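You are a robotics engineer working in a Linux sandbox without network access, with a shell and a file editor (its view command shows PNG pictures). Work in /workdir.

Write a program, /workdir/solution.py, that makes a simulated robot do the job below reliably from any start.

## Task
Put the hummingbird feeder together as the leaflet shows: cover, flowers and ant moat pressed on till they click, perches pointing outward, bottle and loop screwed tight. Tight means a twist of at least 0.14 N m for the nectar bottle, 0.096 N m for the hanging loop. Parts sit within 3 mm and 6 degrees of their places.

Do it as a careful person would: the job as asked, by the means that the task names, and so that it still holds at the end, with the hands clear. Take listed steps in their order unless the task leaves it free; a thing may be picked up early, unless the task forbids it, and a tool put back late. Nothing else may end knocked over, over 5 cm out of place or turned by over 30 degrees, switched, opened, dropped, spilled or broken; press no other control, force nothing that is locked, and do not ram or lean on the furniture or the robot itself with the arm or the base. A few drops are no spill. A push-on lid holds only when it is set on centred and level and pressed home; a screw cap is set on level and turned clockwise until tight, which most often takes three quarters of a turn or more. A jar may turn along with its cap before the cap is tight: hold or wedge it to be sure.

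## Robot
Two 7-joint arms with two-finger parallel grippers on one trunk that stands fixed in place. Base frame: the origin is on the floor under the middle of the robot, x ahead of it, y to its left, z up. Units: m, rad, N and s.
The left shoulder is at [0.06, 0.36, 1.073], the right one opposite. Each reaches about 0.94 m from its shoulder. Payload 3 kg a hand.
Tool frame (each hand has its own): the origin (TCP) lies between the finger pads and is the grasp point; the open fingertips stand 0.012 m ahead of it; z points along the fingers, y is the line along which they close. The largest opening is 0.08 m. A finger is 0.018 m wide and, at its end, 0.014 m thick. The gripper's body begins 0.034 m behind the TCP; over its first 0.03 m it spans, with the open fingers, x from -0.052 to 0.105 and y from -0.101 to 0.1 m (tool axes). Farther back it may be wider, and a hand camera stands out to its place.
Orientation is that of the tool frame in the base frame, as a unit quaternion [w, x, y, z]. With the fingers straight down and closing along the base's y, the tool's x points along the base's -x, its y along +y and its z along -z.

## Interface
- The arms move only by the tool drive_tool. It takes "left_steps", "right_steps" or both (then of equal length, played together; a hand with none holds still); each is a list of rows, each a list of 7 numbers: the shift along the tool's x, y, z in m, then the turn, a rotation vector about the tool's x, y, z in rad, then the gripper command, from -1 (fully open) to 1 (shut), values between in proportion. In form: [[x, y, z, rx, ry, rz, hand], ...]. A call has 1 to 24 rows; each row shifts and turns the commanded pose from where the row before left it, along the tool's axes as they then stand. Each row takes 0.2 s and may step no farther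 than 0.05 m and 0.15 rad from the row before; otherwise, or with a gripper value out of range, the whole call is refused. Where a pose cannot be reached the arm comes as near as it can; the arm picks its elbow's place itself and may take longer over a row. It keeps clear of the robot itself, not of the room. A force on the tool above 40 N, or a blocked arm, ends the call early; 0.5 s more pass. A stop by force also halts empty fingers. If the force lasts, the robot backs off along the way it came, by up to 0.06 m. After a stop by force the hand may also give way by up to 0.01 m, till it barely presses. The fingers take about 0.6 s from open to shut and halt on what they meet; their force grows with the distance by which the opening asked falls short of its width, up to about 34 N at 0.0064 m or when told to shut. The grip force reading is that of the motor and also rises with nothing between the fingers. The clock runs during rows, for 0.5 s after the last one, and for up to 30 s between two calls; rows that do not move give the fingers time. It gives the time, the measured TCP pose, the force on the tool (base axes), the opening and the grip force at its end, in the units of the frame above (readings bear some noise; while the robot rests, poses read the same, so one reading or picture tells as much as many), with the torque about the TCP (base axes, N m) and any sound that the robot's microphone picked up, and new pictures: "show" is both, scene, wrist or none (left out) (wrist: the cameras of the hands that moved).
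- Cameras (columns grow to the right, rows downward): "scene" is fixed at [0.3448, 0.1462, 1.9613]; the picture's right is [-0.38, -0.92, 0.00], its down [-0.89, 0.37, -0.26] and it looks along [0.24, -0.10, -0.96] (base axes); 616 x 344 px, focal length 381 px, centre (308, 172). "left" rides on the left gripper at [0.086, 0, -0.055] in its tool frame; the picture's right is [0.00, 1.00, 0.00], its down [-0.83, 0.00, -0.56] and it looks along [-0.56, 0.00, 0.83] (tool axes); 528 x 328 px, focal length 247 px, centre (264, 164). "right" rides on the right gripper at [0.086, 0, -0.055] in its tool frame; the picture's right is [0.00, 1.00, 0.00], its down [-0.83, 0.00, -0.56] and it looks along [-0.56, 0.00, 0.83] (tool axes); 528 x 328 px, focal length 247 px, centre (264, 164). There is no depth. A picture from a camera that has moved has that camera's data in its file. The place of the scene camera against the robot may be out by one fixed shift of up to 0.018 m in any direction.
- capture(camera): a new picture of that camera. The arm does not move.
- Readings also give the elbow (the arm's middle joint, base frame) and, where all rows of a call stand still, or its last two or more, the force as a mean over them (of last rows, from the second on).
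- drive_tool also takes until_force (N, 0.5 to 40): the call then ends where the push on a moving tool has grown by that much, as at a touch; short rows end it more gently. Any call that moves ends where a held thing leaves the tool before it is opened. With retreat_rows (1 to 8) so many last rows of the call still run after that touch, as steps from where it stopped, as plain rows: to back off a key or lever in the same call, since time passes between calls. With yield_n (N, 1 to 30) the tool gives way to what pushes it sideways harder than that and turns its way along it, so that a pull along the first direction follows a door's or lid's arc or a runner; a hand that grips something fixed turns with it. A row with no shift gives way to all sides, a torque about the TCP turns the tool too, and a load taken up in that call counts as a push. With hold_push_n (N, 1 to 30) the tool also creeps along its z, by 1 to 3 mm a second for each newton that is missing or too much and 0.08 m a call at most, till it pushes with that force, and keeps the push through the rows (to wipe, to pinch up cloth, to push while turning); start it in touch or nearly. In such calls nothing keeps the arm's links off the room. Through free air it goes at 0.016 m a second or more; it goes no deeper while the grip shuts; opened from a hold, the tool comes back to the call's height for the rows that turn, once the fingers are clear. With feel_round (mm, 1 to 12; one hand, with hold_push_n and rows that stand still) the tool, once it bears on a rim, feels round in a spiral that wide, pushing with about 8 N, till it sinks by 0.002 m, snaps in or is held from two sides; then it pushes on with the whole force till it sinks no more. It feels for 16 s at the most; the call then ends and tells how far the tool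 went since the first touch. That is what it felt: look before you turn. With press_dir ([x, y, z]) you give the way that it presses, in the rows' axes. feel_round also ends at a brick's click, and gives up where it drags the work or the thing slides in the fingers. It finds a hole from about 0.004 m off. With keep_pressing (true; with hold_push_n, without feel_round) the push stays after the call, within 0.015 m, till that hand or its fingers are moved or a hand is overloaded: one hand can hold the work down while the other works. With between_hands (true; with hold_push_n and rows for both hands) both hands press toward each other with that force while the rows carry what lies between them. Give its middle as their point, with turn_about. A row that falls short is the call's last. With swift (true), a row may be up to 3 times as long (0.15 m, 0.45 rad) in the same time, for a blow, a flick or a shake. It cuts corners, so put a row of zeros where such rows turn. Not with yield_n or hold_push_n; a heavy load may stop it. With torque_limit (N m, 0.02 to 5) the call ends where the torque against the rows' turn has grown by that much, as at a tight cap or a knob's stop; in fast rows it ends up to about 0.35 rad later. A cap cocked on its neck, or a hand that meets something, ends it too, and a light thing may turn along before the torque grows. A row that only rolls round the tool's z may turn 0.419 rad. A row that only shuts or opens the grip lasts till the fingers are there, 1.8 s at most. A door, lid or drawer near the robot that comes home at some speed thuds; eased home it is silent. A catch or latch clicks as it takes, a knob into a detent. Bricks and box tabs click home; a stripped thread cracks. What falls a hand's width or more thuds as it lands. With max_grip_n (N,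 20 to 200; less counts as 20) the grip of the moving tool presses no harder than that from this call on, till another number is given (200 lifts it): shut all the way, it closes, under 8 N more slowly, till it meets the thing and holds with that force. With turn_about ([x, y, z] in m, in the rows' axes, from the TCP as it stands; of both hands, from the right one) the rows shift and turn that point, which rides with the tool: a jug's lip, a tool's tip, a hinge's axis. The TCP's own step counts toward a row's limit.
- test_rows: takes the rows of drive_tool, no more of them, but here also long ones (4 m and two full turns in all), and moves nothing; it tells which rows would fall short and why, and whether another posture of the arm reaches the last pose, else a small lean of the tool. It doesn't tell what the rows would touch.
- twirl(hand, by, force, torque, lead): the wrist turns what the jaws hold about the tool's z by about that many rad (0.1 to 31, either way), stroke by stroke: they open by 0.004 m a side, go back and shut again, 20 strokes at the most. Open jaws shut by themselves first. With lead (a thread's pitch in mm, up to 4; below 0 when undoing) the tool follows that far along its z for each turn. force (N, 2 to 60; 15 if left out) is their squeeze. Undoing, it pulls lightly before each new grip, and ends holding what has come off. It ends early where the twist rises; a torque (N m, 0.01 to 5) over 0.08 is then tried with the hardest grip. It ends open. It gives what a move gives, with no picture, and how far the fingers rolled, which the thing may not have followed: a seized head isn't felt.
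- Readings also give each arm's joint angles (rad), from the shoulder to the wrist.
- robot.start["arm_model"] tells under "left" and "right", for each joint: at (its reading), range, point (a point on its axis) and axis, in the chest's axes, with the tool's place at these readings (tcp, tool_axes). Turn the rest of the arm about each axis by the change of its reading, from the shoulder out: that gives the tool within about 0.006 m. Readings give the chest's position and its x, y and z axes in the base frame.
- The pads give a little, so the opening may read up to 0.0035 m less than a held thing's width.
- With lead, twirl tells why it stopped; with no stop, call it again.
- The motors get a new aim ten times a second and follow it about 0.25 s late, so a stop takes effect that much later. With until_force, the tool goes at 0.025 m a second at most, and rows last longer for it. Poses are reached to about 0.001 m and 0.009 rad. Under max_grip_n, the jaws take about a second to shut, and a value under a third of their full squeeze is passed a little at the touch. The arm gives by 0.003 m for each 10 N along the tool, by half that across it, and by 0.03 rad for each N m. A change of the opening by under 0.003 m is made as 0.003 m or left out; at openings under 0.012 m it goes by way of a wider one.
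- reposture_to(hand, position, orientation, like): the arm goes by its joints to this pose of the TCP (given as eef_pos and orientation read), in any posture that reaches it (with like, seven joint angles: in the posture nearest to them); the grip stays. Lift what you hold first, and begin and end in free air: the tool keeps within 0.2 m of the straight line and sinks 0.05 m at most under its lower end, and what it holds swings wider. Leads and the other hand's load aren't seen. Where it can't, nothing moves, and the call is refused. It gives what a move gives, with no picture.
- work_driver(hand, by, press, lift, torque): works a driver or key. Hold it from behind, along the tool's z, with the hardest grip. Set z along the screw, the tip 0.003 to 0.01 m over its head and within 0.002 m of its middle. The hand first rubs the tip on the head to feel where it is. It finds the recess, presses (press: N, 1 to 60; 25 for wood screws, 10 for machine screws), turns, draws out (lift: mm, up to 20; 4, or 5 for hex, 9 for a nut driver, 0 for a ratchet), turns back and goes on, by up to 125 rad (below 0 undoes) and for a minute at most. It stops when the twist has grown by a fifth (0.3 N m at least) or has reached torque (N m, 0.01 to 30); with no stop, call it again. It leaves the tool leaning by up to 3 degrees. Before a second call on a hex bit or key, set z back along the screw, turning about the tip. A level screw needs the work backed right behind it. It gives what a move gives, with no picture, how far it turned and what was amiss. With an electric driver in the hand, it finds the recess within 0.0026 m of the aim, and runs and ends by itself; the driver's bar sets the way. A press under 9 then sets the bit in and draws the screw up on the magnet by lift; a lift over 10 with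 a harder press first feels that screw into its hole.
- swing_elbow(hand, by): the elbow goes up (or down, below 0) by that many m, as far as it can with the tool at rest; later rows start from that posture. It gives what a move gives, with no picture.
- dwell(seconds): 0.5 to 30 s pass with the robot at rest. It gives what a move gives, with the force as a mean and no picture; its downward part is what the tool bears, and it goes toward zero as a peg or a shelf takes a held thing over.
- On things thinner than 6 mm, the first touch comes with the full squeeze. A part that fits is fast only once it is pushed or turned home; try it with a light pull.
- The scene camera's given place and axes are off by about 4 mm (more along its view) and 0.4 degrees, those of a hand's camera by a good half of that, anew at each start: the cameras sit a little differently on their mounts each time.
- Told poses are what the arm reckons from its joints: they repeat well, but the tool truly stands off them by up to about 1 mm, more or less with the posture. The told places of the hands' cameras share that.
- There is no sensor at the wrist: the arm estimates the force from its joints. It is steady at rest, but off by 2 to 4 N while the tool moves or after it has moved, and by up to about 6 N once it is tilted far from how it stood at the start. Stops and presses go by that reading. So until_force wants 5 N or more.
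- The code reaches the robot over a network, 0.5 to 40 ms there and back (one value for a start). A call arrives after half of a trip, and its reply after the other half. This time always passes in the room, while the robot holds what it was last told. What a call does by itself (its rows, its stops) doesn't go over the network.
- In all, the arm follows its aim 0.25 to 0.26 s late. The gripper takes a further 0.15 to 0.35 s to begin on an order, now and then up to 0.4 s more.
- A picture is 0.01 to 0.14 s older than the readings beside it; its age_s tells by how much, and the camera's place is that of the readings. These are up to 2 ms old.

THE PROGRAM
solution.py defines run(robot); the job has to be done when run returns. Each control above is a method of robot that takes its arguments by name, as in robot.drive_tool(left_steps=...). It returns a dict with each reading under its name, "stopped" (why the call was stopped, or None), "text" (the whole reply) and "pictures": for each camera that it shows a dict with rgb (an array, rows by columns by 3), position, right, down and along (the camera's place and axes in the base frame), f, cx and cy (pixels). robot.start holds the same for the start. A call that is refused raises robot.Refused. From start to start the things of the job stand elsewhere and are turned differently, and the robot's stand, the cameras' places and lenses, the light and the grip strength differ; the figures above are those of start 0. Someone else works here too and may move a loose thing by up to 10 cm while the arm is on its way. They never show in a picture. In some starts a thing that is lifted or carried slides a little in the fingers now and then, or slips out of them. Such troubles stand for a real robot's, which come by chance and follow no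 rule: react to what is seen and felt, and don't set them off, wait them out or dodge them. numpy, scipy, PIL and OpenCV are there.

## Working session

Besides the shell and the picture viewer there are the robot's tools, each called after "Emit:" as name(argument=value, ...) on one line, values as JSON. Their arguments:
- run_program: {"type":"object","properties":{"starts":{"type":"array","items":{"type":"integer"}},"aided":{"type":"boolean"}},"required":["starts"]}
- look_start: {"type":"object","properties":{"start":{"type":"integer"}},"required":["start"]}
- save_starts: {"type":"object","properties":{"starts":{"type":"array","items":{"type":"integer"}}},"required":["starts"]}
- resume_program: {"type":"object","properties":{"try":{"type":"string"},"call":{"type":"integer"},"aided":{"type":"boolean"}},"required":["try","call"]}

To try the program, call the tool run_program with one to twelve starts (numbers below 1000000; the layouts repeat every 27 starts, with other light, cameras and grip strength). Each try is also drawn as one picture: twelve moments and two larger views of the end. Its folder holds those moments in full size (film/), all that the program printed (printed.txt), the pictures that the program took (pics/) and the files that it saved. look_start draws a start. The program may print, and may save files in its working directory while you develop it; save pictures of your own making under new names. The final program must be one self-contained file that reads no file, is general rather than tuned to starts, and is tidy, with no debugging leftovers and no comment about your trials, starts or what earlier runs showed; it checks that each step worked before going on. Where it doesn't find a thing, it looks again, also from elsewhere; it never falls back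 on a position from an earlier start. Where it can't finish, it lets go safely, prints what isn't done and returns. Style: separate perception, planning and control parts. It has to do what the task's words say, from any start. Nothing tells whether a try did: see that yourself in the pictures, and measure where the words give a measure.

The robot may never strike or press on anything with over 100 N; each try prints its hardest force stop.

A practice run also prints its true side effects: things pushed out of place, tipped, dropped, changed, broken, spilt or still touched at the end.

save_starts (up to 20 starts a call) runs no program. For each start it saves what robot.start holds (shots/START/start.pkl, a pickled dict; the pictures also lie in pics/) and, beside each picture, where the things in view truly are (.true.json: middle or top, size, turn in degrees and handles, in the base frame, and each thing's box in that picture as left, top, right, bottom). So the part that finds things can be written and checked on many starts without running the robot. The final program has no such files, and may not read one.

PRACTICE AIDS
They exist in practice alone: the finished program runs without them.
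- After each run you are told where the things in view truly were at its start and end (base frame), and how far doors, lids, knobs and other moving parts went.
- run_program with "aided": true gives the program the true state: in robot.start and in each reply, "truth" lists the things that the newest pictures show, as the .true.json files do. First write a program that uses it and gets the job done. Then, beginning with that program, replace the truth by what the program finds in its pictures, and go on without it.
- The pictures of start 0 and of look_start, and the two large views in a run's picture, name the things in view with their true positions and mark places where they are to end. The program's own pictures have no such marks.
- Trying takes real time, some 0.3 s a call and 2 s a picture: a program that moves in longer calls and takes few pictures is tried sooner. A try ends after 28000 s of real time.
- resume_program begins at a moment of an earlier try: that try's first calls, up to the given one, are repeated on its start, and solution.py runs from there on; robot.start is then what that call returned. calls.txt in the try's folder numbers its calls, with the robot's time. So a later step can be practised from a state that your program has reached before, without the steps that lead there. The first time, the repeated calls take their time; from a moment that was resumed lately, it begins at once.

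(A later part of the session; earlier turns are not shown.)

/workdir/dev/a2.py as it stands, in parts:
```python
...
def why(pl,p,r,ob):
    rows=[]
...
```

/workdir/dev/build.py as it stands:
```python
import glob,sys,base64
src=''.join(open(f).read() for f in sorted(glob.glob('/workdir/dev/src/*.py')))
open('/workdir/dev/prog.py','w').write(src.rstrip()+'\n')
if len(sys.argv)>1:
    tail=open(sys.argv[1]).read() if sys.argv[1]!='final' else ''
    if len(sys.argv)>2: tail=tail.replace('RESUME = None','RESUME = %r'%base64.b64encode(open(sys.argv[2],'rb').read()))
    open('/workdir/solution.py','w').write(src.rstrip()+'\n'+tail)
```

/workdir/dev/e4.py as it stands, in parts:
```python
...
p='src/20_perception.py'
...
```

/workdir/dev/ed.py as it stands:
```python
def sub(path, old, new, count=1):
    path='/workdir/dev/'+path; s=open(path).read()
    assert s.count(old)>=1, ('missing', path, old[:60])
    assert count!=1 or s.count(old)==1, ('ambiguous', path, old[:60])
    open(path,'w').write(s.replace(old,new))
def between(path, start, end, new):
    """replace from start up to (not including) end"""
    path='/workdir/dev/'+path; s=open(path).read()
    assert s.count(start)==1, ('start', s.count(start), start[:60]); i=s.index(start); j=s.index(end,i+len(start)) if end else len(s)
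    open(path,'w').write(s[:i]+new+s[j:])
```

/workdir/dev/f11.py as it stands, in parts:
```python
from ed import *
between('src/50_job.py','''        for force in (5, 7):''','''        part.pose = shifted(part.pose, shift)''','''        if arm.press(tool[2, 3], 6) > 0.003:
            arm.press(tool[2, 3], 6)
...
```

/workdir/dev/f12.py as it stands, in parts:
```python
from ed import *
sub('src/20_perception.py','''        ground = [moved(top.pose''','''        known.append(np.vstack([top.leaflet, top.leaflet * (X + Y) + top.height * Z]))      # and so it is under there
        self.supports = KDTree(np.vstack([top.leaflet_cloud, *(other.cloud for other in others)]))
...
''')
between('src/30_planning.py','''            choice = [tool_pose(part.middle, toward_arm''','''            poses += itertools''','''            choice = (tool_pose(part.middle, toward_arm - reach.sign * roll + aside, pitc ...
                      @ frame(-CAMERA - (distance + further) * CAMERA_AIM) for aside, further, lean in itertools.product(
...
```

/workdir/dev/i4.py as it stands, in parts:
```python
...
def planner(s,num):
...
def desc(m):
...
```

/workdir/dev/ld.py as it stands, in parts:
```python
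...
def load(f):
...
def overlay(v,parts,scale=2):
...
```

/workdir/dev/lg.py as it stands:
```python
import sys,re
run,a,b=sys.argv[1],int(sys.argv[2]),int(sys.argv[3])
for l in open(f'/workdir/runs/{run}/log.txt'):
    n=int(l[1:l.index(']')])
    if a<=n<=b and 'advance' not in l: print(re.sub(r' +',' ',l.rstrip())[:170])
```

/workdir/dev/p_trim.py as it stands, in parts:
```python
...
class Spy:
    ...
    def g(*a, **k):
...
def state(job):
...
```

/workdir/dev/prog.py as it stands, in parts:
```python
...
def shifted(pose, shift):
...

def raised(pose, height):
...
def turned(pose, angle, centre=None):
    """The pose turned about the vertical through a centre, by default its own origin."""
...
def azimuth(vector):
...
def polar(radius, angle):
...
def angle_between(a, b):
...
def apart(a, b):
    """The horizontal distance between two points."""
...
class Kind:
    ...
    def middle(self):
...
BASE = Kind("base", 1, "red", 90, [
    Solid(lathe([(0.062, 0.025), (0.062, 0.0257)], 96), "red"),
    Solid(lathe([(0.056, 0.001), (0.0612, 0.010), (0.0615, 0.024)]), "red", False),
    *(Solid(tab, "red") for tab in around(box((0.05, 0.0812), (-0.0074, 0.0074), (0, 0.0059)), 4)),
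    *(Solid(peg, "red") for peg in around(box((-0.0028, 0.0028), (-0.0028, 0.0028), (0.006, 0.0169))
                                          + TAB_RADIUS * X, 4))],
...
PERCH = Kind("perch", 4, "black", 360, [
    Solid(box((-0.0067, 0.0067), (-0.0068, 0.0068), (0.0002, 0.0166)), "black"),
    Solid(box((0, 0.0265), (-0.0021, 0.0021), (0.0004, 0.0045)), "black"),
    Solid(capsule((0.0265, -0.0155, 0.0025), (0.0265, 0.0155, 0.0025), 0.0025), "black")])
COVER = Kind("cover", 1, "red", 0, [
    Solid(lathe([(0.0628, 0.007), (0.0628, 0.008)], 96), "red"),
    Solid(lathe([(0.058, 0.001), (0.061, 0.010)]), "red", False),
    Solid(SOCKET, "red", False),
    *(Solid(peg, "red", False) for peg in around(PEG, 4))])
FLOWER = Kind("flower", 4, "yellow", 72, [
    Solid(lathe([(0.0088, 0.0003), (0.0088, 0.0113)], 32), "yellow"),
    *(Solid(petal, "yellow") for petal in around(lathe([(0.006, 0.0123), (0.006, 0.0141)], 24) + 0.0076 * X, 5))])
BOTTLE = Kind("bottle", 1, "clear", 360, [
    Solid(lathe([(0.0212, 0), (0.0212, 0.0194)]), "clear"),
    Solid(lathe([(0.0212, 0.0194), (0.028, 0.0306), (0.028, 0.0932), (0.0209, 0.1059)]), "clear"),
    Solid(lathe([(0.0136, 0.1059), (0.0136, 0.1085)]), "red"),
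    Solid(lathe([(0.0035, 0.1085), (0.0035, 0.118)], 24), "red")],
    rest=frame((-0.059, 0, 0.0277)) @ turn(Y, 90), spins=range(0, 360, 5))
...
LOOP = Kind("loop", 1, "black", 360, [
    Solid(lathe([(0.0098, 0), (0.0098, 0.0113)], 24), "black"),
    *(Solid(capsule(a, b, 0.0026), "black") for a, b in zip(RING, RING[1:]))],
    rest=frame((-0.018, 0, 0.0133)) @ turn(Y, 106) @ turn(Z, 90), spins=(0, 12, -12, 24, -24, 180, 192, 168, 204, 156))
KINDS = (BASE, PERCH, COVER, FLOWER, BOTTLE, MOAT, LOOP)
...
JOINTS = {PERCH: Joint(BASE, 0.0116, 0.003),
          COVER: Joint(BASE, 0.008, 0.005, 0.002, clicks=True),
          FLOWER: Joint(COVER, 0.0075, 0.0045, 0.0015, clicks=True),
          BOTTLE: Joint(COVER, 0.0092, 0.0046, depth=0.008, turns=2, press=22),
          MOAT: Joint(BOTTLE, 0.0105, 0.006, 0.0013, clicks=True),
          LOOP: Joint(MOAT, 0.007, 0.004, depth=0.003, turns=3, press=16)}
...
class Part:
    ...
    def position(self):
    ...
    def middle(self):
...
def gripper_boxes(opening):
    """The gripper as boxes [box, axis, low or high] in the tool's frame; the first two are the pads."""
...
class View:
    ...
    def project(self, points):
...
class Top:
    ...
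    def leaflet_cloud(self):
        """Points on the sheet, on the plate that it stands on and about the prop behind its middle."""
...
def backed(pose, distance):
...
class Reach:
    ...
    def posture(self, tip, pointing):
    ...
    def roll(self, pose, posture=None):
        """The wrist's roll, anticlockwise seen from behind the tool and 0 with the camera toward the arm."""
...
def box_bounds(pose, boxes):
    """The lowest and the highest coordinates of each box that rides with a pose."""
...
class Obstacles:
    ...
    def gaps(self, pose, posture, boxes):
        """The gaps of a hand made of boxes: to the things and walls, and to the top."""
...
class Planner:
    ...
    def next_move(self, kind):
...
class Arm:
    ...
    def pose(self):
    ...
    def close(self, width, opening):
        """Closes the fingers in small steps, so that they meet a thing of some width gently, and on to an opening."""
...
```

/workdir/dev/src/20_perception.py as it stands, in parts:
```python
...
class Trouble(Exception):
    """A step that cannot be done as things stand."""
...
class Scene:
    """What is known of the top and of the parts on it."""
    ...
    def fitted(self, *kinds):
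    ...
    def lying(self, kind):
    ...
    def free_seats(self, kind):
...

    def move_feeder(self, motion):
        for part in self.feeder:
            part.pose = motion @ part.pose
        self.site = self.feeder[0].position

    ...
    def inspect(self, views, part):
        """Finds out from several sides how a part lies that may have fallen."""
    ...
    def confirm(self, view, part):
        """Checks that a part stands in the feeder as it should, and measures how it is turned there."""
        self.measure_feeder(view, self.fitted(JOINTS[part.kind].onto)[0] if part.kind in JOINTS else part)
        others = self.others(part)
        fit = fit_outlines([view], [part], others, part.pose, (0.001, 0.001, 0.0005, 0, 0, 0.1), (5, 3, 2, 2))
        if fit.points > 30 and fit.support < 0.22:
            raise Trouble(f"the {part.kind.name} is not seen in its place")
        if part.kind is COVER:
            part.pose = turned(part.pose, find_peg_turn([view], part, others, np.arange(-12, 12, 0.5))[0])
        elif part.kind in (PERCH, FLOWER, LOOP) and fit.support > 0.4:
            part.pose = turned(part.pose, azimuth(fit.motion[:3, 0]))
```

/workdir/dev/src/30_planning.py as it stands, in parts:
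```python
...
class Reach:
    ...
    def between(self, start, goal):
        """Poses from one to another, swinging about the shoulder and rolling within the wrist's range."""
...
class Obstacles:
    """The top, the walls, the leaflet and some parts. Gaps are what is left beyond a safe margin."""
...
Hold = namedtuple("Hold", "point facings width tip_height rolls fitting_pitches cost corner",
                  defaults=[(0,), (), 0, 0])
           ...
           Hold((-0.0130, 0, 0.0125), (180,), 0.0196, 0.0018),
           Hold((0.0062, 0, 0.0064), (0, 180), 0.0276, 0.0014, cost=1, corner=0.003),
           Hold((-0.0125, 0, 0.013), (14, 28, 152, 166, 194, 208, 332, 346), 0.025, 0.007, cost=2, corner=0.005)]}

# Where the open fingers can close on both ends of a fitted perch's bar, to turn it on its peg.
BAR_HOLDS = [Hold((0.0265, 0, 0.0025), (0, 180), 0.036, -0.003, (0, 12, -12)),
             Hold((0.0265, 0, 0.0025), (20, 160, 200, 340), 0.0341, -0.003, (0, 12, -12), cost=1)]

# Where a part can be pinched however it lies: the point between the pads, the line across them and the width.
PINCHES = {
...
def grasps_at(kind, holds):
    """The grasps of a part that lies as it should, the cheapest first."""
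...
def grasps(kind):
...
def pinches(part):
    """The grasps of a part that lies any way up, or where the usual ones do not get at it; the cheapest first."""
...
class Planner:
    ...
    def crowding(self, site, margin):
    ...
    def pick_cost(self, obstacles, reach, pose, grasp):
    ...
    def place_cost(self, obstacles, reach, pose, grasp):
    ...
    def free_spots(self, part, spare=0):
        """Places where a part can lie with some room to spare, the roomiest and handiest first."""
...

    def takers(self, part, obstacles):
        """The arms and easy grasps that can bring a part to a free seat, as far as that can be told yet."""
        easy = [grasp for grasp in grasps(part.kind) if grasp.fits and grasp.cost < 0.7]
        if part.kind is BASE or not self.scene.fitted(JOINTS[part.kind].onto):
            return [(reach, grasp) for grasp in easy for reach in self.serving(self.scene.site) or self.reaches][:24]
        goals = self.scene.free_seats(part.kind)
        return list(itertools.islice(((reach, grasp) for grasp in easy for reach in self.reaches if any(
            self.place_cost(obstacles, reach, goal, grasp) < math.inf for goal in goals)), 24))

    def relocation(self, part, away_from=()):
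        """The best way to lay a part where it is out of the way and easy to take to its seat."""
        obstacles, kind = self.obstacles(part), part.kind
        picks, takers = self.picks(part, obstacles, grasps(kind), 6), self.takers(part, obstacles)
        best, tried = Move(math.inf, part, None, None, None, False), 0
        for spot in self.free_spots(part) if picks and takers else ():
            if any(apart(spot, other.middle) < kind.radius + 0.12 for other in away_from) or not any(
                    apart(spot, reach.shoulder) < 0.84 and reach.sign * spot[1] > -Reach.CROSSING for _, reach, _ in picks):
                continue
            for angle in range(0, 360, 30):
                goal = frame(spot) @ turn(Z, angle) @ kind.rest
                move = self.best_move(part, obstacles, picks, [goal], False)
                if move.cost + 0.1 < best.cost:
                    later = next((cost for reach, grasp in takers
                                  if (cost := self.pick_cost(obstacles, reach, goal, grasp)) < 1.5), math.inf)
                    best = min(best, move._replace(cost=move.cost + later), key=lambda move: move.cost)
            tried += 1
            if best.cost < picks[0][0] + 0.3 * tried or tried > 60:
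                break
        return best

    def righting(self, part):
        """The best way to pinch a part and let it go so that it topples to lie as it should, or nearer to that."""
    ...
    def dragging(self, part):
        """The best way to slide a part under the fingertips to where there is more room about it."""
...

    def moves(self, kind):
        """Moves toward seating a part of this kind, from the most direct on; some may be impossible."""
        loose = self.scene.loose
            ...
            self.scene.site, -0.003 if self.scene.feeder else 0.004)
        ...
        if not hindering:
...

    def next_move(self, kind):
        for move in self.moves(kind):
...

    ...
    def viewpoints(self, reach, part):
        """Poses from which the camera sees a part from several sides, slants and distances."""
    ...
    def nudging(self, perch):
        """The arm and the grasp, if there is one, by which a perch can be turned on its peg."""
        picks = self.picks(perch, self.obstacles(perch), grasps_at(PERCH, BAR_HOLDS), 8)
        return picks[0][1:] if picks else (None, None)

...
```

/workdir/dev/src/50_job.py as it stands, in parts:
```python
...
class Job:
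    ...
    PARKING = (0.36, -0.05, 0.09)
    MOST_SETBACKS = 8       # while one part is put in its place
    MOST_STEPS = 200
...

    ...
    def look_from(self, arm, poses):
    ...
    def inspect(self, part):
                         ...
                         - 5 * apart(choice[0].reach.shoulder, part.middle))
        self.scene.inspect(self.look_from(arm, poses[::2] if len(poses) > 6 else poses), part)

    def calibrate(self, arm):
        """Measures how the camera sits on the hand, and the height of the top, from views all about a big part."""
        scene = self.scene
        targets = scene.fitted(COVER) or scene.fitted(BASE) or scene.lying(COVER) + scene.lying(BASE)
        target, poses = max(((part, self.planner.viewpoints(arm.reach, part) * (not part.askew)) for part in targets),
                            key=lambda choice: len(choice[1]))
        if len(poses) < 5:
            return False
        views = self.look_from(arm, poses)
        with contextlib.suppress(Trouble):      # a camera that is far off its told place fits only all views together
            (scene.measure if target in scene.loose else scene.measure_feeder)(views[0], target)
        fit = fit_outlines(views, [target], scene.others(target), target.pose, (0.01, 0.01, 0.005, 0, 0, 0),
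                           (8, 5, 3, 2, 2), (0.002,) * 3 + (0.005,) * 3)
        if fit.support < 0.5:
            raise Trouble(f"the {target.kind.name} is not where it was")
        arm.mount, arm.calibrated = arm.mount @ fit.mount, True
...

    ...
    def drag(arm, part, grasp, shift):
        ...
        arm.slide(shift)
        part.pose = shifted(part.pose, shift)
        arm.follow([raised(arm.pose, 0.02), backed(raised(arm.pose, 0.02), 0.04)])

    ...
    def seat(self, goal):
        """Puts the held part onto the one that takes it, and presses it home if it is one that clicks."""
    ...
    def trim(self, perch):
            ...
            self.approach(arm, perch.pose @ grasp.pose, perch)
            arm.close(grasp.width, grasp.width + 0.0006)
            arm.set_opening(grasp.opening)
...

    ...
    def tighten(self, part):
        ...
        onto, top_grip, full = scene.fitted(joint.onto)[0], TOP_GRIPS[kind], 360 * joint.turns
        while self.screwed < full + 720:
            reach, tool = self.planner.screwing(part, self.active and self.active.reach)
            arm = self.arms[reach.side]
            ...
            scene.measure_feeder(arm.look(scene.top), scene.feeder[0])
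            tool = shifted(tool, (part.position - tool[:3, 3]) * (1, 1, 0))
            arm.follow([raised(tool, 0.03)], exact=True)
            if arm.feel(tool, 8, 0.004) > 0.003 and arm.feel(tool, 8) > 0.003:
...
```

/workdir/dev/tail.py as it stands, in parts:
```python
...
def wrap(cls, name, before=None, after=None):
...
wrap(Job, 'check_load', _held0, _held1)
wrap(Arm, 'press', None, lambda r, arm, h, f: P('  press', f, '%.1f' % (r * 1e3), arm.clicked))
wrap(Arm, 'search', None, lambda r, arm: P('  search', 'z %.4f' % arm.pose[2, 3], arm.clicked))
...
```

```bash
cd /workdir/dev; python lg.py 041_start14 228 243 | grep -v elbow; python lg.py 041_start14 380 425 | grep -v elbow; echo;  python lg.py 041_start21 88 103 | grep -v elbow; echo; python lg.py 041_start25 262 310 | grep -v elbow;  python lg.py 041_start25 578 625; echo; python lg.py 041_start19 134 146 | grep -v elbow; python lg.py 041_start19 260 270 | grep -v elbow
```

```text
[232] held [0.2 0.1 0.5] [-0.2 -0.3 0.1] w 0.0488 err [ 0.1 -1.1 -1.4] yaw 0.1 tilt 0/0 1.00/109
[232] feeder base turn 0.4 [ 0.6252 -0.0996 0.884 ] err [ 0.2 -0.6 -1.1] yaw 0.1 tilt 0/0 0.44/88
[237] press 6 -2.1 False
[238] press 14 -0.3 False
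[239] text ['heard: snap']
[239] press 21 -1.3 True
[243] ! measure_feeder the feeder is not where it was 0.28/205
[243] ! confirm the feeder is not where it was
[243] ! carry_out the feeder is not where it was
[243] SETBACK the feeder is not where it was
[386] ! measure the bottle is not where it was 0.19/362
[386] ! carry_out the bottle is not where it was
[386] SETBACK the bottle is not where it was
[407] stock top 0.884 bot[ 0.8 -0.24] moa[ 0.71 -0.33] loo[ 0.61 -0.38]
[420] inspect bottle 6 askew False fitted False [ 0.803 -0.235 0.912] lean 0 err [-0.2 -1.2 -0.3] yaw -90.2 tilt 90/90 0.38/1982 0.28/1992 0.21/1985
[420] MOVE right bottle seat cost 0.0 [ 0.803 -0.235] -> [ 0.628 -0.102] pitch 20 t1025
[423] feeder cover turn -0.1 [ 0.6262 -0.1014 0.906 ] err [-0.8 -0.4 0. ] yaw -0.3 tilt 0/0 0.71/551
[423] MOVE right bottle seat cost 0.0 [ 0.803 -0.235] -> [ 0.626 -0.101] pitch 20 t1039
[425] measure bottle err [ 1. -0.6 -0.3] yaw -89.9 tilt 90/90 0.57/333

[91] feeder base turn -1.4 [ 0.6041 -0.0628 0.884 ] err [10.1 64.2 -1.1] yaw -1.3 tilt 0/0 0.44/368
[91] calib left True [ 1.5 -0.1 2.3] [-0.4 -4.6 17.6] top 0.8861 0.61/2749
[91] MOVE left perch seat cost 0.6 [0.642 0.184] -> [0.611 0.011] pitch 0 t260
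[94] measure perch err [ 0.2 0. -0.7] yaw -1.3 tilt 0/0 1.00/177
[103] held [ 0.9 -0.3 0.2] [-0. -0. 2.2] w 0.0138 err [-0.4 1.1 -1.2] yaw -1.3 tilt 0/0 0.96/202
[103] ! measure_feeder the feeder is not where it was 0.00/240
[103] ! carry_out the feeder is not where it was
[103] SETBACK the feeder is not where it was

[262] press 14 0.5 False
[263] text ['heard: snap']
[263] press 21 -0.7 True
[267] feeder base turn 0.2 [ 0.6658 -0.0704 0.888 ] err [-0.2 -0.4 2.9] yaw 0.2 tilt 0/0 0.84/212
[267] confirm err [-0.2 -0.4 4. ] yaw -0.1 tilt 0/0 rel 1.7 1.00/95
[267] MOVE right flower seat cost 0.7 [ 0.713 -0.237] -> [ 0.667 -0.024] pitch 0 t688
[271] measure flower err [0.5 0.9 3.2] yaw -0.3 tilt 0/0 0.83/89
[277] ! carry_out the fingers missed the flower
[277] SETBACK the fingers missed the flower
[298] stock top 0.888 flo[0.6 0.21] flo[ 0.79 -0.2 ] flo[0.65 0.37] flo[0.64 0.43] bot[ 0.82 -0.28] moa[ 0.73 -0.34] loo[ 0.65 -0.31]
[307] inspect flower 4 askew False fitted False [ 0.789 -0.197 0.897] lean 0 err [ 0.2 -0.7 3.2] yaw -0.7 tilt 0/0 0.48/203 0.37/196 0.44/196
[307] MOVE left flower seat cost 0.7 [0.597 0.212] -> [ 0.668 -0.022] pitch 0 t763
[310] measure flower err [ 0.7 -1.9 3.2] yaw 0.4 tilt 0/0 0.96/92
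[580] held [ 0.9 -0.2 -0.4] [-16.2 4. 0.1] w 0.0186 err [ 1.1 -0.3 4.2] yaw -0.0 tilt 4/4 0.27/188 0.68/182 0.71/182
[580] feeder moat turn -0.0 [ 0.6795 -0.0649 1.0274] err [0.5 0.1 2.9] yaw 0.0 tilt 0/0 1.00/16
[585] press 6 6.2 False
[586] press 9 2.4 False
[587] press 9 2.4 False
[588] press 16 2.3 False
[590] text ['right hand out of reach, approached as far as the arm can: row 1 (row 1: the arm is stretched; short by 0.012 m and 0.0 rad)']
[591] text ['right hand out of reach, approached as far as the arm can: row 1 (row 1: the arm is stretched; short by 0.037 m and 0.017 rad)']
[592] text ['right hand out of reach, approached as far as the arm can: row 1 (row 1: the arm is stretched; short by 0.037 m and 0.0 rad)']
[593] text ['right hand out of reach, approached as far as the arm can: row 1 (row 1: the arm is stretched; short by 0.036 m and 0.017 rad)']
[593] ! carry_out the right arm falls short of its goal
[593] SETBACK the right arm falls short of its goal
[596] text ['right hand out of reach, approached as far as the arm can: row 1 (row 1: the arm is stretched; short by 0.024 m and 0.0 rad)']
[598] call swing_elbow left [-0. -0.6 -0.1 2.4 -0.1 1.3 -0.1]
[615] stock top 0.888
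[618] feeder base turn -0.3 [ 0.6787 -0.066 0.8879] err [ 0.7 -0. 2.8] yaw -0.3 tilt 0/0 0.96/310
[625] screw 180 z 1.0843 F 16.8

[134] inspect perch 4 askew True fitted False [0.559 0.153 0.893] lean 152 err [ 0.5 -0.7 -0.8] yaw 0.2 tilt 152/151 0.37/523 0.56/514 0.27/415
[134] MOVE left perch lay cost 6.2 [0.559 0.153] -> [0.531 0.168] pitch 20 t355
[134] calib left False [0. 0. 0.] [0. 0. 0.] top 0.8840
[140] measure perch err [ 1.4 1. -1. ] yaw 0.2 tilt 151/151 0.88/119
[146] ! carry_out the fingers missed the perch
[146] SETBACK the fingers missed the perch
[260] feeder base turn -0.3 [ 0.5748 -0.5009 0.884 ] err [-0.2 -1.9 -1.1] yaw 0.1 tilt 0/0 0.92/156
[260] confirm err [-0.4 -2. -0.7] yaw -0.4 tilt 0/0 rel 0.5 0.87/167
[260] MOVE left perch lay cost 1.0 [0.622 0.19 ] -> [0.583 0.024] pitch 0 t663
[260] calib left False [0. 0. 0.] [0. 0. 0.] top 0.8840
[264] measure perch err [-1.7 -1.6 -0.7] yaw -0.1 tilt 0/0 0.96/157
[270] ! carry_out the fingers missed the perch
[270] SETBACK the fingers missed the perch
```

```bash
cd /workdir/dev; cat > f4.py <<'E'
from i4 import *
for run,n,kind in (('041_start5',376,FLOWER),('041_start5',415,FLOWER),('041_start5',458,FLOWER),('041_start5',498,FLOWER),('041_start5',531,FLOWER),('041_start19',134,PERCH),('041_start19',176,PERCH),('041_start19',450,FLOWER)):
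    s,pl=state(run,n); m=pl.next_move(kind); t=m.part.pose@m.grasp.pose
    print(run,n,desc(m),'tip h %.4f'%(box_bounds(t,gripper_boxes(m.grasp.opening))[0][:2,2].min()-s.top.height))
E
OMP_NUM_THREADS=1 python f4.py; grep -h 'calib.*True' ../runs/04*/log.txt ../runs/035*/log.txt | awk '{print $NF}' | sort | tr '\n' ' '
```

```text
041_start5 376 left flower lay cost 1.1 w 0.0258 pick tilt 10 at [-0.0001 -0.0001  0.0196] rel tilt 54 goal lean 1 ->1 at [ 0.688 -0.025  0.89 ] tip h 0.0007
041_start5 415 left flower lay cost 8.8 w 0.0176 pick tilt 46 at [-0.0022 -0.0069 -0.0021] rel tilt 33 goal lean 102 ->67 at [ 0.688 -0.046  0.905] tip h 0.0024
041_start5 458 right flower lay cost 8.2 w 0.0176 pick tilt 46 at [-0.0022 -0.0069 -0.0021] rel tilt 33 goal lean 101 ->66 at [ 0.688 -0.063  0.905] tip h 0.0016
041_start5 498 left flower lay cost 8.3 w 0.0176 pick tilt 46 at [ 0.0058 -0.0042 -0.0015] rel tilt 33 goal lean 99 ->67 at [ 0.688 -0.046  0.906] tip h 0.0022
041_start5 531 right flower lay cost 1.9 w 0.0258 pick tilt 29 at [-0.0022 -0.0069  0.0201] rel tilt 46 goal lean 1 ->1 at [ 0.688 -0.055  0.888] tip h 0.0013
041_start19 134 left perch lay cost 6.2 w 0.0045 pick tilt 20 at [ 0.0129 -0.     -0.0066] rel tilt 62 goal lean 70 ->1 at [0.531 0.168 0.929] tip h 0.0040
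041_start19 176 left perch lay cost 6.2 w 0.0045 pick tilt 20 at [ 0.013  -0.     -0.0065] rel tilt 62 goal lean 70 ->0 at [0.531 0.168 0.929] tip h 0.0040
041_start19 450 left flower lay cost 8.9 w 0.0141 pick tilt 18 at [-0.0105 -0.0047  0.007 ] rel tilt 12 goal lean 78 ->74 at [0.577 0.033 0.894] tip h 0.0020
0.61/2749 0.74/2563 0.78/1873 0.80/1780 0.80/2404 0.83/2265 0.83/2455 0.84/1812 0.84/2226 0.84/2703 0.85/2717 0.86/1807 0.87/1824 0.89/2404 0.89/2694 0.90/1811 0.90/2023 0.90/2404 0.90/2699 0.90/2722 0.91/1843 0.91/1849 0.91/2405 0.92/1812 0.92/1893 0.93/1639 0.93/1895 0.93/971 0.94/2413 0.95/1604 0.95/1619 0.95/1850 0.96/1804 0.96/1841 0.96/1907 0.96/1913 0.96/1923 0.97/1653 0.97/1832 0.97/1835 0.97/1891 0.99/1215 
```

```bash
cd /workdir/dev; for n in 346 386 429 542; do sed -n "$((n-8)),$((n+1))p" ../runs/041_start5/calls.txt | cut -c1-170; echo; done; python lg.py 041_start19 450 530 | grep -v 'elbow\|stock'
```

```text
338 558.5 s capture
339 559.6 s drive_tool
340 560.4 s drive_tool
341 561.1 s drive_tool
342 561.9 s drive_tool
343 564.2 s drive_tool
344 566.6 s drive_tool
345 567.4 s drive_tool
346 568.9 s drive_tool
347 570.5 s drive_tool

378 620.7 s capture
379 621.7 s drive_tool
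380 622.4 s drive_tool
381 623.2 s drive_tool
382 624.0 s drive_tool
383 626.4 s drive_tool
384 628.8 s drive_tool
385 629.6 s drive_tool
386 632.9 s drive_tool
387 634.4 s drive_tool

421 693.3 s capture
422 694.5 s drive_tool
423 695.2 s drive_tool
424 695.9 s drive_tool
425 696.7 s drive_tool
426 699.0 s drive_tool
427 701.3 s drive_tool
428 702.1 s drive_tool
429 703.6 s drive_tool
430 705.1 s drive_tool

534 885.8 s capture
535 886.8 s drive_tool
536 887.5 s drive_tool
537 888.2 s drive_tool
538 889.0 s drive_tool
539 891.3 s drive_tool
540 893.0 s drive_tool
541 893.8 s drive_tool
542 898.6 s drive_tool
543 900.1 s drive_tool

[450] inspect flower 4 askew True fitted False [0.656 0.034 0.896] lean 72 err [ 1.2 -0.3 0.1] yaw -9.7 tilt 72/73 0.25/280 0.93/275 0.93/275
[450] MOVE left flower lay cost 8.9 [0.656 0.034] -> [0.577 0.033] pitch 18 t1125
[450] calib left False [0. 0. 0.] [0. 0. 0.] top 0.8840
[455] measure flower err [-2.5 -0.3 0. ] yaw -10.6 tilt 73/73 0.90/80
[477] inspect flower 4 askew True fitted False [0.585 0.036 0.895] lean 73 err [ 0.2 -0.6 -0.8] yaw -23.9 tilt 73/73 0.32/278 0.47/280 0.36/280
[477] MOVE left flower lay cost 3.2 [0.585 0.036] -> [0.583 0.039] pitch 23 t1182
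[477] calib left False [0. 0. 0.] [0. 0. 0.] top 0.8840
[482] measure flower err [-0.2 1.7 -1. ] yaw -23.0 tilt 73/73 1.00/88
[508] inspect flower 4 askew False fitted False [0.582 0.037 0.893] lean 0 err [ 0.8 -0.3 -0.8] yaw -0.4 tilt 0/0 0.35/283 0.39/279 0.35/280
[508] MOVE right flower seat cost 0.9 [0.582 0.037] -> [ 0.529 -0.501] pitch 10 t1248
[511] measure flower err [ 0.9 -0.3 -0.8] yaw -0.2 tilt 0/0 0.95/88
[520] held [ 0.8 -0.9 0.3] [ 0.1 0. -0.5] w 0.0254 err [-0.4 -0.1 -0.7] yaw 1.0 tilt 0/0 0.79/96
[520] feeder cover turn 0.5 [ 0.5744 -0.5018 0.906 ] err [-0.6 -0.8 0. ] yaw 0.9 tilt 0/0 0.77/201
[525] press 6 -0.7 False
[526] text ['heard: snap']
[526] press 14 -0.3 True
[529] feeder cover turn -0.5 [ 0.5751 -0.502 0.906 ] err [ 0.1 -1. 0. ] yaw 0.3 tilt 0/0 0.75/315
[529] confirm err [-0.5 -1. -0.3] yaw 0.1 tilt 0/0 rel -34.6 0.98/93
[529] MOVE left flower lay cost 0.3 [0.567 0.266] -> [0.538 0.144] pitch 0 t1299
[529] calib left False [0. 0. 0.] [0. 0. 0.] top 0.8840
```

```bash
cd /workdir/dev; cat > e1.py <<'E'
from ed import *
P,L,J='src/20_perception.py','src/30_planning.py','src/50_job.py'
sub(P,'''    def move_feeder(self, motion):''','''    def count_out(self, part):
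        self.feeder.remove(part)
        self.loose.append(part)
        part.doubtful = True

    def foreseen(self, kind):
        """The scene as it will be when a kind of part is due."""
        scene = Scene(self.top)
        scene.site, scene.feeder = self.site, list(self.feeder)
        scene.loose = [part for part in self.loose if KINDS.index(part.kind) >= KINDS.index(kind)]
        for earlier in KINDS[:KINDS.index(kind)]:
            for _ in self.lying(earlier):
                scene.feeder.append(Part(earlier, scene.free_seats(earlier)[0]))
        return scene

    def move_feeder(self, motion):''')
sub(P,'''        if fit.points > 30 and fit.support < 0.22:
            raise''','''        if fit.points > 30 and fit.support < 0.3 and not (part.kind in JOINTS and JOINTS[part.kind].clicks):
            if part.kind in (PERCH, LOOP):
                self.count_out(part)
            raise''')
sub(L,'''           Hold((0.0062, 0, 0.0064), (0, 180), 0.0276, 0.0014, cost=1, corner=0.003),
''','''           Hold((0.0062, 0, 0.0064), (0, 180), 0.0276, 0.0014, cost=1, corner=0.005),
           *(Hold((0.0062, 0, 0.0048) - polar(0.0061, angle), (angle - 90, angle + 90), 0.04, 0.0012, cost=2, corner=0.007)
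             for angle in range(-30, 31, 15)),
''')
between(L,"# Where the open fingers can close on both ends","# Where a part can be pinched however",'''# Where the fingers close, and how far, to turn a fitted perch straight: on its block, or at both ends of its bar.
TRIMMING_HOLDS = [Hold((0.003, 0, 0.012), (0, 180), 0.0125, 0.005),
                  Hold((0.0265, 0, 0.0025), (0, 180), 0.0366, -0.003, (0, 12, -12), cost=1),
                  Hold((0.0265, 0, 0.0025), (20, 160, 200, 340), 0.0347, -0.003, (0, 12, -12), cost=2)]

''')
sub(L,"grasps_at(PERCH, BAR_HOLDS)","grasps_at(PERCH, TRIMMING_HOLDS)")
sub(J,"arm.close(grasp.width, grasp.width + 0.0006)","arm.close(grasp.width, grasp.width)")
between(L,"    def takers(self, part, obstacles):","    def relocation(",'''    def takers(self, part):
        """The arms and easy grasps that can bring a part to a free seat."""
        obstacles, goals = self.obstacles(part), self.scene.free_seats(part.kind)
        easy = [grasp for grasp in grasps(part.kind) if grasp.fits and grasp.cost < 0.7]
        return list(itertools.islice(((reach, grasp) for grasp in easy for reach in self.reaches if any(
            self.place_cost(obstacles, reach, goal, grasp) < math.inf for goal in goals)), 24))

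''')
sub(L,'''        picks, takers = self.picks(part, obstacles, grasps(kind), 6), self.takers(part, obstacles)
''','''        future = Planner(self.scene.foreseen(kind), self.reaches)
        picks = self.picks(part, obstacles, grasps(kind), 6)
        takers, future_obstacles = future.takers(part) if picks else [], future.obstacles(part)
''')
sub(L,"for spot in self.free_spots(part) if picks and takers else ():","for spot in self.free_spots(part) if takers else ():")
sub(L,"if (cost := self.pick_cost(obstacles, reach, goal, grasp)) < 1.5), math.inf)","if (cost := self.pick_cost(future_obstacles, reach, goal, grasp)) < 1.5), math.inf)")
between(L,"    def moves(self, kind):","    def next_move(",'''    def shut_in(self, part):
        """Whether a part will be hard to get at once the feeder has grown."""
        obstacles = Obstacles(self.scene.top, self.scene.foreseen(part.kind).feeder)
        return not any(grasp.cost + self.pick_cost(obstacles, reach, part.pose, grasp) < 3
                       for grasp in grasps(part.kind) for reach in self.reaches)

    def freeing(self, parts):
        """Moves that get one of some parts to lie where it is easy to take, from the most direct on."""
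        yield from (self.righting(part) if part.askew else self.relocation(part) for part in parts)
        for part in parts:
            choice = pinches(part) if part.askew else grasps(part.kind)
            for other in sorted(self.scene.loose, key=lambda other: apart(other.middle, part.middle)):
                if other is not part and not other.askew and apart(other.middle, part.middle) < other.kind.radius + 0.14 \\
                        and self.picks(part, self.obstacles(part, other), choice, 1):
                    yield self.relocation(other, away_from=[part])
            if not self.picks(part, self.obstacles(part), choice, 1):
                yield self.dragging(part)
                yield self.righting(part)

    def moves(self, kind):
        """Moves toward seating a part of this kind, the most fitting first; some may be impossible."""
        scene = self.scene
        hindering = sorted((part for part in scene.loose if part.askew), key=lambda part: -part.middle[2]) or self.crowding(
            scene.site, -0.003 if scene.feeder else 0.004)
        if not hindering:
            if kind in (BASE, BOTTLE):
                yield from self.freeing([part for part in scene.loose if part.kind is not kind and self.shut_in(part)])
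            yield min(map(self.seating, scene.lying(kind)), key=lambda move: move.cost)
        yield from self.freeing(hindering or scene.lying(kind))

''')
between(J,"    def calibrate(self, arm):","        views = self.look_from(arm, poses)\n        with",'''    def calibrate(self, arm):
        """Measures how the camera sits on the hand, and the height of the top, from views all about a part."""
        scene = self.scene
        targets = (scene.fitted(COVER) or scene.fitted(BASE)) + [
            part for part in scene.loose if not (part.doubtful or part.askew or part.kind is BOTTLE)]
        choices = [(part, poses) for part in targets if len(poses := self.planner.viewpoints(arm.reach, part)) >= 5]
        if not choices:
            return False
        target, poses = max(choices, key=lambda choice: len(choice[1]) + 60 * choice[0].kind.radius)
''')
sub(J,"(0.01, 0.01, 0.005, 0, 0, 0),\n                           (8, 5, 3, 2, 2)","(0.01, 0.01, 0.005, 0, 0, 0.05),\n                           (8, 8, 5, 3, 2, 2)")
sub(J,"if fit.support < 0.5:\n            raise Trouble(f\"the {target","if fit.support < 0.6:\n            raise Trouble(f\"the {target")
sub(J,'''        self.scene.inspect(self.look_from(arm, poses[::2]''','''        if not arm.calibrated:
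            self.calibrate(arm)
        self.scene.inspect(self.look_from(arm, poses[::2]''')
sub(J,"part.pose = shifted(part.pose, shift)\n","part.pose = shifted(part.pose, shift / 2)       # how far it has followed remains to be seen\n")
sub(J,"MOST_SETBACKS = 8 ","MOST_SETBACKS = 12")
sub(J,'''        while self.screwed < full + 720:
''','''        home = part.position.copy()
        while self.screwed < full + 720:
''')
sub(J,'''            tool = shifted(tool, (part.position - tool[:3, 3]) * (1, 1, 0))
''','''            homeward = np.clip(0.6 * (home - part.position), -0.0012, 0.0012)       # lest the feeder creep away
            tool = shifted(tool, (part.position + homeward - tool[:3, 3]) * (1, 1, 0))
''')
sub('tail.py',"wrap(Arm, 'press',","wrap(Arm, 'grip', None, lambda r, arm, w: r or P('  grip wanted', w, 'got', arm.width))\nwrap(Arm, 'press',")
E
python e1.py && python build.py && grep -h confirm ../runs/04*/log.txt ../runs/035*/log.txt | grep -v '!' | awk '{print $NF}' | awk -F/ '$1<0.5{print}' | sort | tr '\n' ' '; python - <<'E'
import glob,re,collections
S=collections.defaultdict(list)
for f in glob.glob('/workdir/runs/04*/log.txt')+glob.glob('/workdir/runs/035*/log.txt'):
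    k=None
    for l in open(f):
        if 'MOVE' in l: k=l.split()[3]
        if 'TRIM' in l: k='trim'
        if 'confirm' in l:
            m=re.findall(r'(\d\.\d\d)/(\d+)',l)
            if m and int(m[-1][1])>30: S[k].append(float(m[-1][0]))
print()
for k,v in S.items(): print(k,len(v),sorted(v)[:8])
E
```

```text
0.41/123 0.41/174 
base 23 [0.75, 0.75, 0.78, 0.81, 0.82, 0.91, 0.93, 0.93]
perch 87 [0.17, 0.22, 0.41, 0.41, 0.56, 0.59, 0.59, 0.6]
cover 20 [0.98, 1.0, 1.0, 1.0, 1.0, 1.0, 1.0, 1.0]
flower 82 [0.19, 0.64, 0.68, 0.68, 0.71, 0.72, 0.73, 0.75]
trim 107 [0.18, 0.58, 0.62, 0.64, 0.64, 0.65, 0.65, 0.65]
bottle 20 [0.51, 0.52, 0.54, 0.54, 0.54, 0.54, 0.56, 0.56]
moat 20 [0.6, 0.6, 0.61, 0.61, 0.62, 0.63, 0.66, 0.69]
loop 17 [0.13, 0.61, 0.64, 0.71, 0.72, 0.72, 0.74, 0.74]
```

```bash
cd /workdir/dev; grep -B12 -A3 '! confirm the \(loop\|perch\)' ../runs/035*/log.txt | grep -v elbow | sed 's/.*runs.//; s/log.txt//' | cut -c1-170; (OMP_NUM_THREADS=1 python t6.py 5 17 | cut -c1-400 &  OMP_NUM_THREADS=1 python t6.py 10 26 | cut -c1-400; wait)
```

```text
035_start14/-[86]  calib left True [ 1.2 -1.  -3.2] [-10.   -4.9   1.1] top 0.8867 0.80/2404
035_start14/-[86] MOVE left perch seat cost 0.6 [0.61  0.219] -> [ 0.619 -0.024] pitch 0 t289
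035_start14/-[88]  measure perch err [-0.4  0.1 -0.7] yaw 0.4 tilt 0/0 0.99/172
035_start14/-[97]  held [ 1.  -0.1  0.2] [-0.  -0.3  0.2] w 0.0135 err [-0.4  0.7 -1.1] yaw -0.2 tilt 1/1 0.83/190
035_start14/-[97]  feeder base turn -0.2 [ 0.616  -0.0993  0.884 ] err [-0.  -1.3 -1.1] yaw -0.2 tilt 0/0 0.78/229
035_start14/-[102]   press 6 12.2 False
035_start14/-[103]   press 9 12.2 False
035_start14/-[104]    text ['the left tool went since the first touch: [0.0013, 0.0003, -0.0046]']
035_start14/-[104]   search z 0.9127 False
035_start14/-[105]   press 9 7.7 False
035_start14/-[106]   press 16 7.4 False
035_start14/-[109]  feeder base turn -5.3 [ 0.6215 -0.0978  0.884 ] err [-0.5  1.2 -1.1] yaw 0.5 tilt 0/0 0.80/170
035_start14/:[109]   ! confirm the perch is not seen in its place 0.17/166
035_start14/-[109]   ! carry_out the perch is not seen in its place 
035_start14/-[109]   ! advance the perch is not seen in its place 
035_start14/-[130]  stock top 0.884 per[0.66 0.15] per[0.66 0.29] per[0.63 0.4 ] cov[ 0.83 -0.37] flo[0.6  0.28] flo[0.55 0.16] flo[0.54 0.28] flo[0.56 0.36] bot[ 0.86 -0
--
035_start18/-[500]  held [ 0.3 -0.3  0.4] [ 2.7 -0.1 -0.3] w 0.0273 err [-1.1  0.4 -0.1] yaw -1.5 tilt 0/3 0.65/221 0.38/221 0.57/221
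035_start18/-[500]  feeder moat turn -0.0 [ 0.5726 -0.0914  1.0234] err [-1.4  0.6 -1.1] yaw 0.5 tilt 0/0 1.00/31
035_start18/-[505]   press 6 7.9 False
035_start18/-[506]   press 9 7.9 False
035_start18/-[507]    text ['the right tool went since the first touch: [-0.0009, -0.0025, -0.0025]', 'stopped in row 2 (right hand): the held thing left the tool; the co
035_start18/-[507]   search z 1.0796 False
035_start18/-[509]  held [-0.  0. -0.] [-0.  0. -0.] w 0.0 err [  75.3 -215.3  231. ] yaw 139.5 tilt 0/100 0.00/52 0.00/52 0.00/52
035_start18/-[509]  feeder moat turn -0.0 [ 0.5726 -0.0914  1.0234] err [-2.4  0.6 -1.1] yaw 0.5 tilt 0/0 0.00/0
035_start18/-[514]   press 6 -3.3 False
035_start18/-[515]   press 9 -4.1 False
035_start18/-[518]  feeder moat turn -0.0 [ 0.5741 -0.0914  1.0235] err [-0.9  0.6 -1. ] yaw 0.5 tilt 0/0 0.70/142
035_start18/:[518]   ! confirm the loop is not seen in its place 0.13/226
035_start18/-[518]   ! carry_out the loop is not seen in its place 
035_start18/-[518]   ! advance the loop is not seen in its place 
10 [ 0.65 -0.01] ['l', 'r'] Rcov~0.0 Rper~5.2 Rbas>0.0 Rper>0.6 Rper>0.9 Lper>3.0 Rper~1.1 Rper>0.9 HOLE Rcov>0.0 Lflo>0.7 Lflo>0.7 Lflo>0.9 HOLE Lflo>1.0 Rbot>0.3 Rmoa>0.3 Rloo~0.0 Rloo>1.3 | 20s 3.2
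26 [0.65 0.08] ['l', 'r'] Lper~0.0 Rcov~0.0 Rbas>0.0 Lper>0.6 Lper>0.6 Lper>2.0 HOLE Rper~2.4 Rper>1.3 Rcov>0.1 Lflo>0.7 Lflo>0.7 Lflo>0.9 Lflo>1.1 Rbot>0.1 Rmoa>0.4 Rloo>2.3 | 33s 5.5
5 [ 0.72 -0.3 ] ['r'] Rloo~2.0 Rbas>0.0 Rper>1.8 HOLE Lper~0.3 Rper>0.6 HOLE Lper~1.2 Rper>0.6 HOLE Lper~0.0 Rper>0.6 Rcov>0.0 Rflo>0.8 Rflo>0.9 Rflo>1.3 Lflo~0.0 Rflo>0.7 Rbot~0.6 Rbot>0.0 Rmoa>0.0 Rloo>1.3 | 23s 3.1
17 [ 0.72 -0.39] Rbas>0.0 Rper>0.6 Rper~1.0 HOLE Rper>0.6 Lper~0.4 Rper>1.6 HOLE Lper~0.5 OFF Rper>2.1 Rcov>0.0 Rflo>0.8 Rflo>1.3 Lflo~0.0 Rflo>0.7 Lflo~0.0 Rflo>0.9 Rbot>0.5 Rmoa>0.0 FAIL no arm can get the loop to its place
```

```bash
cd /workdir/dev; cat > f5.py <<'E'
from a2 import *
from i4 import desc
print(len(grasps(LOOP)),[ (round(angle_between((LOOP.rest@g.pose)[:3,2],-Z)),round(azimuth((LOOP.rest@g.pose)[:3,0]))) for g in grasps(LOOP) if g.width==0.04][-30:])
s,pl=state('041_start17',633); p=s.lying(LOOP)[0]; p0=p.pose
for a in range(0,360,15):
    p.pose=turned(p0,a,p.spot); ob=pl.obstacles(p); pk=pl.picks(p,ob,grasps(LOOP),6)
    print(a,'az %.0f'%azimuth(p.pose[:3,2]),len(pk),[('%.1f'%c,g.width,round(angle_between((p.pose@g.pose)[:3,2],-Z)),round(azimuth((p.pose@g.pose)[:3,2]))) for c,r,g in pk[:3]])
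p.pose=p0; why(pl,p,pl.reaches[1],pl.obstacles(p))
E
OMP_NUM_THREADS=1 python f5.py
```

```text
206 [(30, -120), (30, 60), (30, -105), (30, 75), (30, -90), (30, 90), (30, -75), (30, 105), (30, -60), (30, 120), (38, -120), (38, 60), (38, -105), (38, 75), (38, -90), (38, 90), (38, -75), (38, 105), (38, -60), (38, 120), (46, -120), (46, 60), (46, -105), (46, 75), (46, -90), (46, 90), (46, -75), (46, 105), (46, -60), (46, 120)]
0 az -76 0 []
15 az -61 0 []
30 az -46 0 []
45 az -31 0 []
60 az -16 0 []
75 az -1 0 []
90 az 14 0 []
105 az 29 0 []
120 az 44 0 []
135 az 59 0 []
150 az 74 0 []
165 az 89 0 []
180 az 104 0 []
195 az 119 0 []
210 az 134 0 []
225 az 149 0 []
240 az 164 0 []
255 az 179 0 []
270 az -166 0 []
285 az -151 0 []
300 az -136 0 []
315 az -121 0 []
330 az -106 0 []
345 az -91 0 []
0.0060 facing   -1 tilt 38 toward   -1 cost 3.1 stretch 0.709 strain 0.8 [-6. -6. -6. -6. -6.]
0.0060 facing   14 tilt 38 toward   14 cost 3.1 stretch 0.705 strain 1.0 [-6.  -6.  -6.  -6.   1.9]
0.0060 facing  -16 tilt 46 toward  -16 cost 3.4 stretch 0.710 strain 0.7 [-6. -6. -6. -6. -6.]
0.0068 facing  -16 tilt 38 toward  -16 cost 3.1 stretch 0.719 strain inf [-6. -6. -6. -6. -6.]
0.0095 facing   14 tilt 30 toward   14 cost 2.9 stretch 0.721 strain inf [-6.  -6.  -6.  -6.  -2.2]
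```

```bash
cd /workdir/dev; cat > f6.py <<'E'
from a2 import *
s,pl=state('041_start17',633); p=s.lying(LOOP)[0]; r=pl.reaches[1]; ob=pl.obstacles(p); print(p.middle,p.position,s.top.leaflet, r.shoulder)
for g in grasps(LOOP):
    tool=p.pose@g.pose; f=azimuth(tool[:3,2]); t=angle_between(tool[:3,2],-Z)
    if 10<f<65 and t>35:
        poses=[tool, raised(tool, 0.02), *(backed(tool, d) for d in (0.015, 0.04, 0.075))]
        ps=[r.posture(q[:3,3],q[:3,2]) for q in poses]
        print('w',g.width,'f %.0f t %.0f'%(f,t),tool[:3,3].round(3),'st %.3f'%max(q.stretch for q in ps),'roll %.0f'%r.roll(tool),r.rolls.round(),np.round([1e3*min(ob.gaps(q,po,gripper_boxes(g.opening))) for q,po in zip(poses,ps)],1))
o,t=load('/workdir/runs/041_start17/d0633_measure.pkl'); print([(x['name'],x['centre'],x['size'],x['yaw']) for x in t if 'leaf' in x['name'] or 'loop' in x['name']])
from b2 import crop
v=o[1]; im=overlay(v,[p]); q=v.project(s.top.leaflet_cloud[::3]); 
for x in (q*2+0.5).round().astype(int):
    if 0<=x[0]<im.shape[1] and 0<=x[1]<im.shape[0]: cv2.circle(im,tuple(x.tolist()),1,(255,0,0),-1)
cv2.imwrite('a.png',im[...,::-1])
E
OMP_NUM_THREADS=1 python f6.py
```

```text
[ 0.94001843 -0.17932516  0.89316996] [ 0.93667586 -0.16541164  0.8973    ] [[ 0.82242097 -0.11919542  0.884     ]
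 [ 0.8221882   0.30880452  0.884     ]
 [ 0.97782171  0.30888916  1.154     ]
 [ 0.97805448 -0.11911078  1.154     ]] [ 0.06   -0.3601  1.0731]
w 0.04 f 14 t 38 [ 0.941 -0.183  0.9  ] st 0.705 roll 185 [-107.  197.] [-6.  -6.  -6.  -6.   1.9]
w 0.04 f 29 t 38 [ 0.939 -0.184  0.9  ] st 0.708 roll 214 [-107.  197.] [-6.  -6.  -6.  -2.4 -1.7]
w 0.04 f 44 t 38 [ 0.938 -0.185  0.9  ] st 0.717 roll -126 [-107.  197.] [-13.7 -14.  -17.9 -21.6 -28.4]
w 0.04 f 14 t 46 [ 0.939 -0.183  0.9  ] st 0.694 roll 190 [-107.  197.] [-6. -6. -6. -6. 16.]
w 0.04 f 29 t 46 [ 0.938 -0.184  0.9  ] st 0.701 roll -127 [-107.  197.] [-6.  -6.  -6.   3.8 25.5]
w 0.04 f 44 t 46 [ 0.937 -0.186  0.9  ] st 0.708 roll -111 [-107.  197.] [-2.6 -2.4 -1.4 -5.  -4.5]
[('hanging loop', [0.939, -0.185, 0.893], [0.031, 0.02, 0.041], 16.0), ('feeder leaflet', [0.922, 0.093, 1.018], [0.42, 0.193, 0.265], -90.0)]
```

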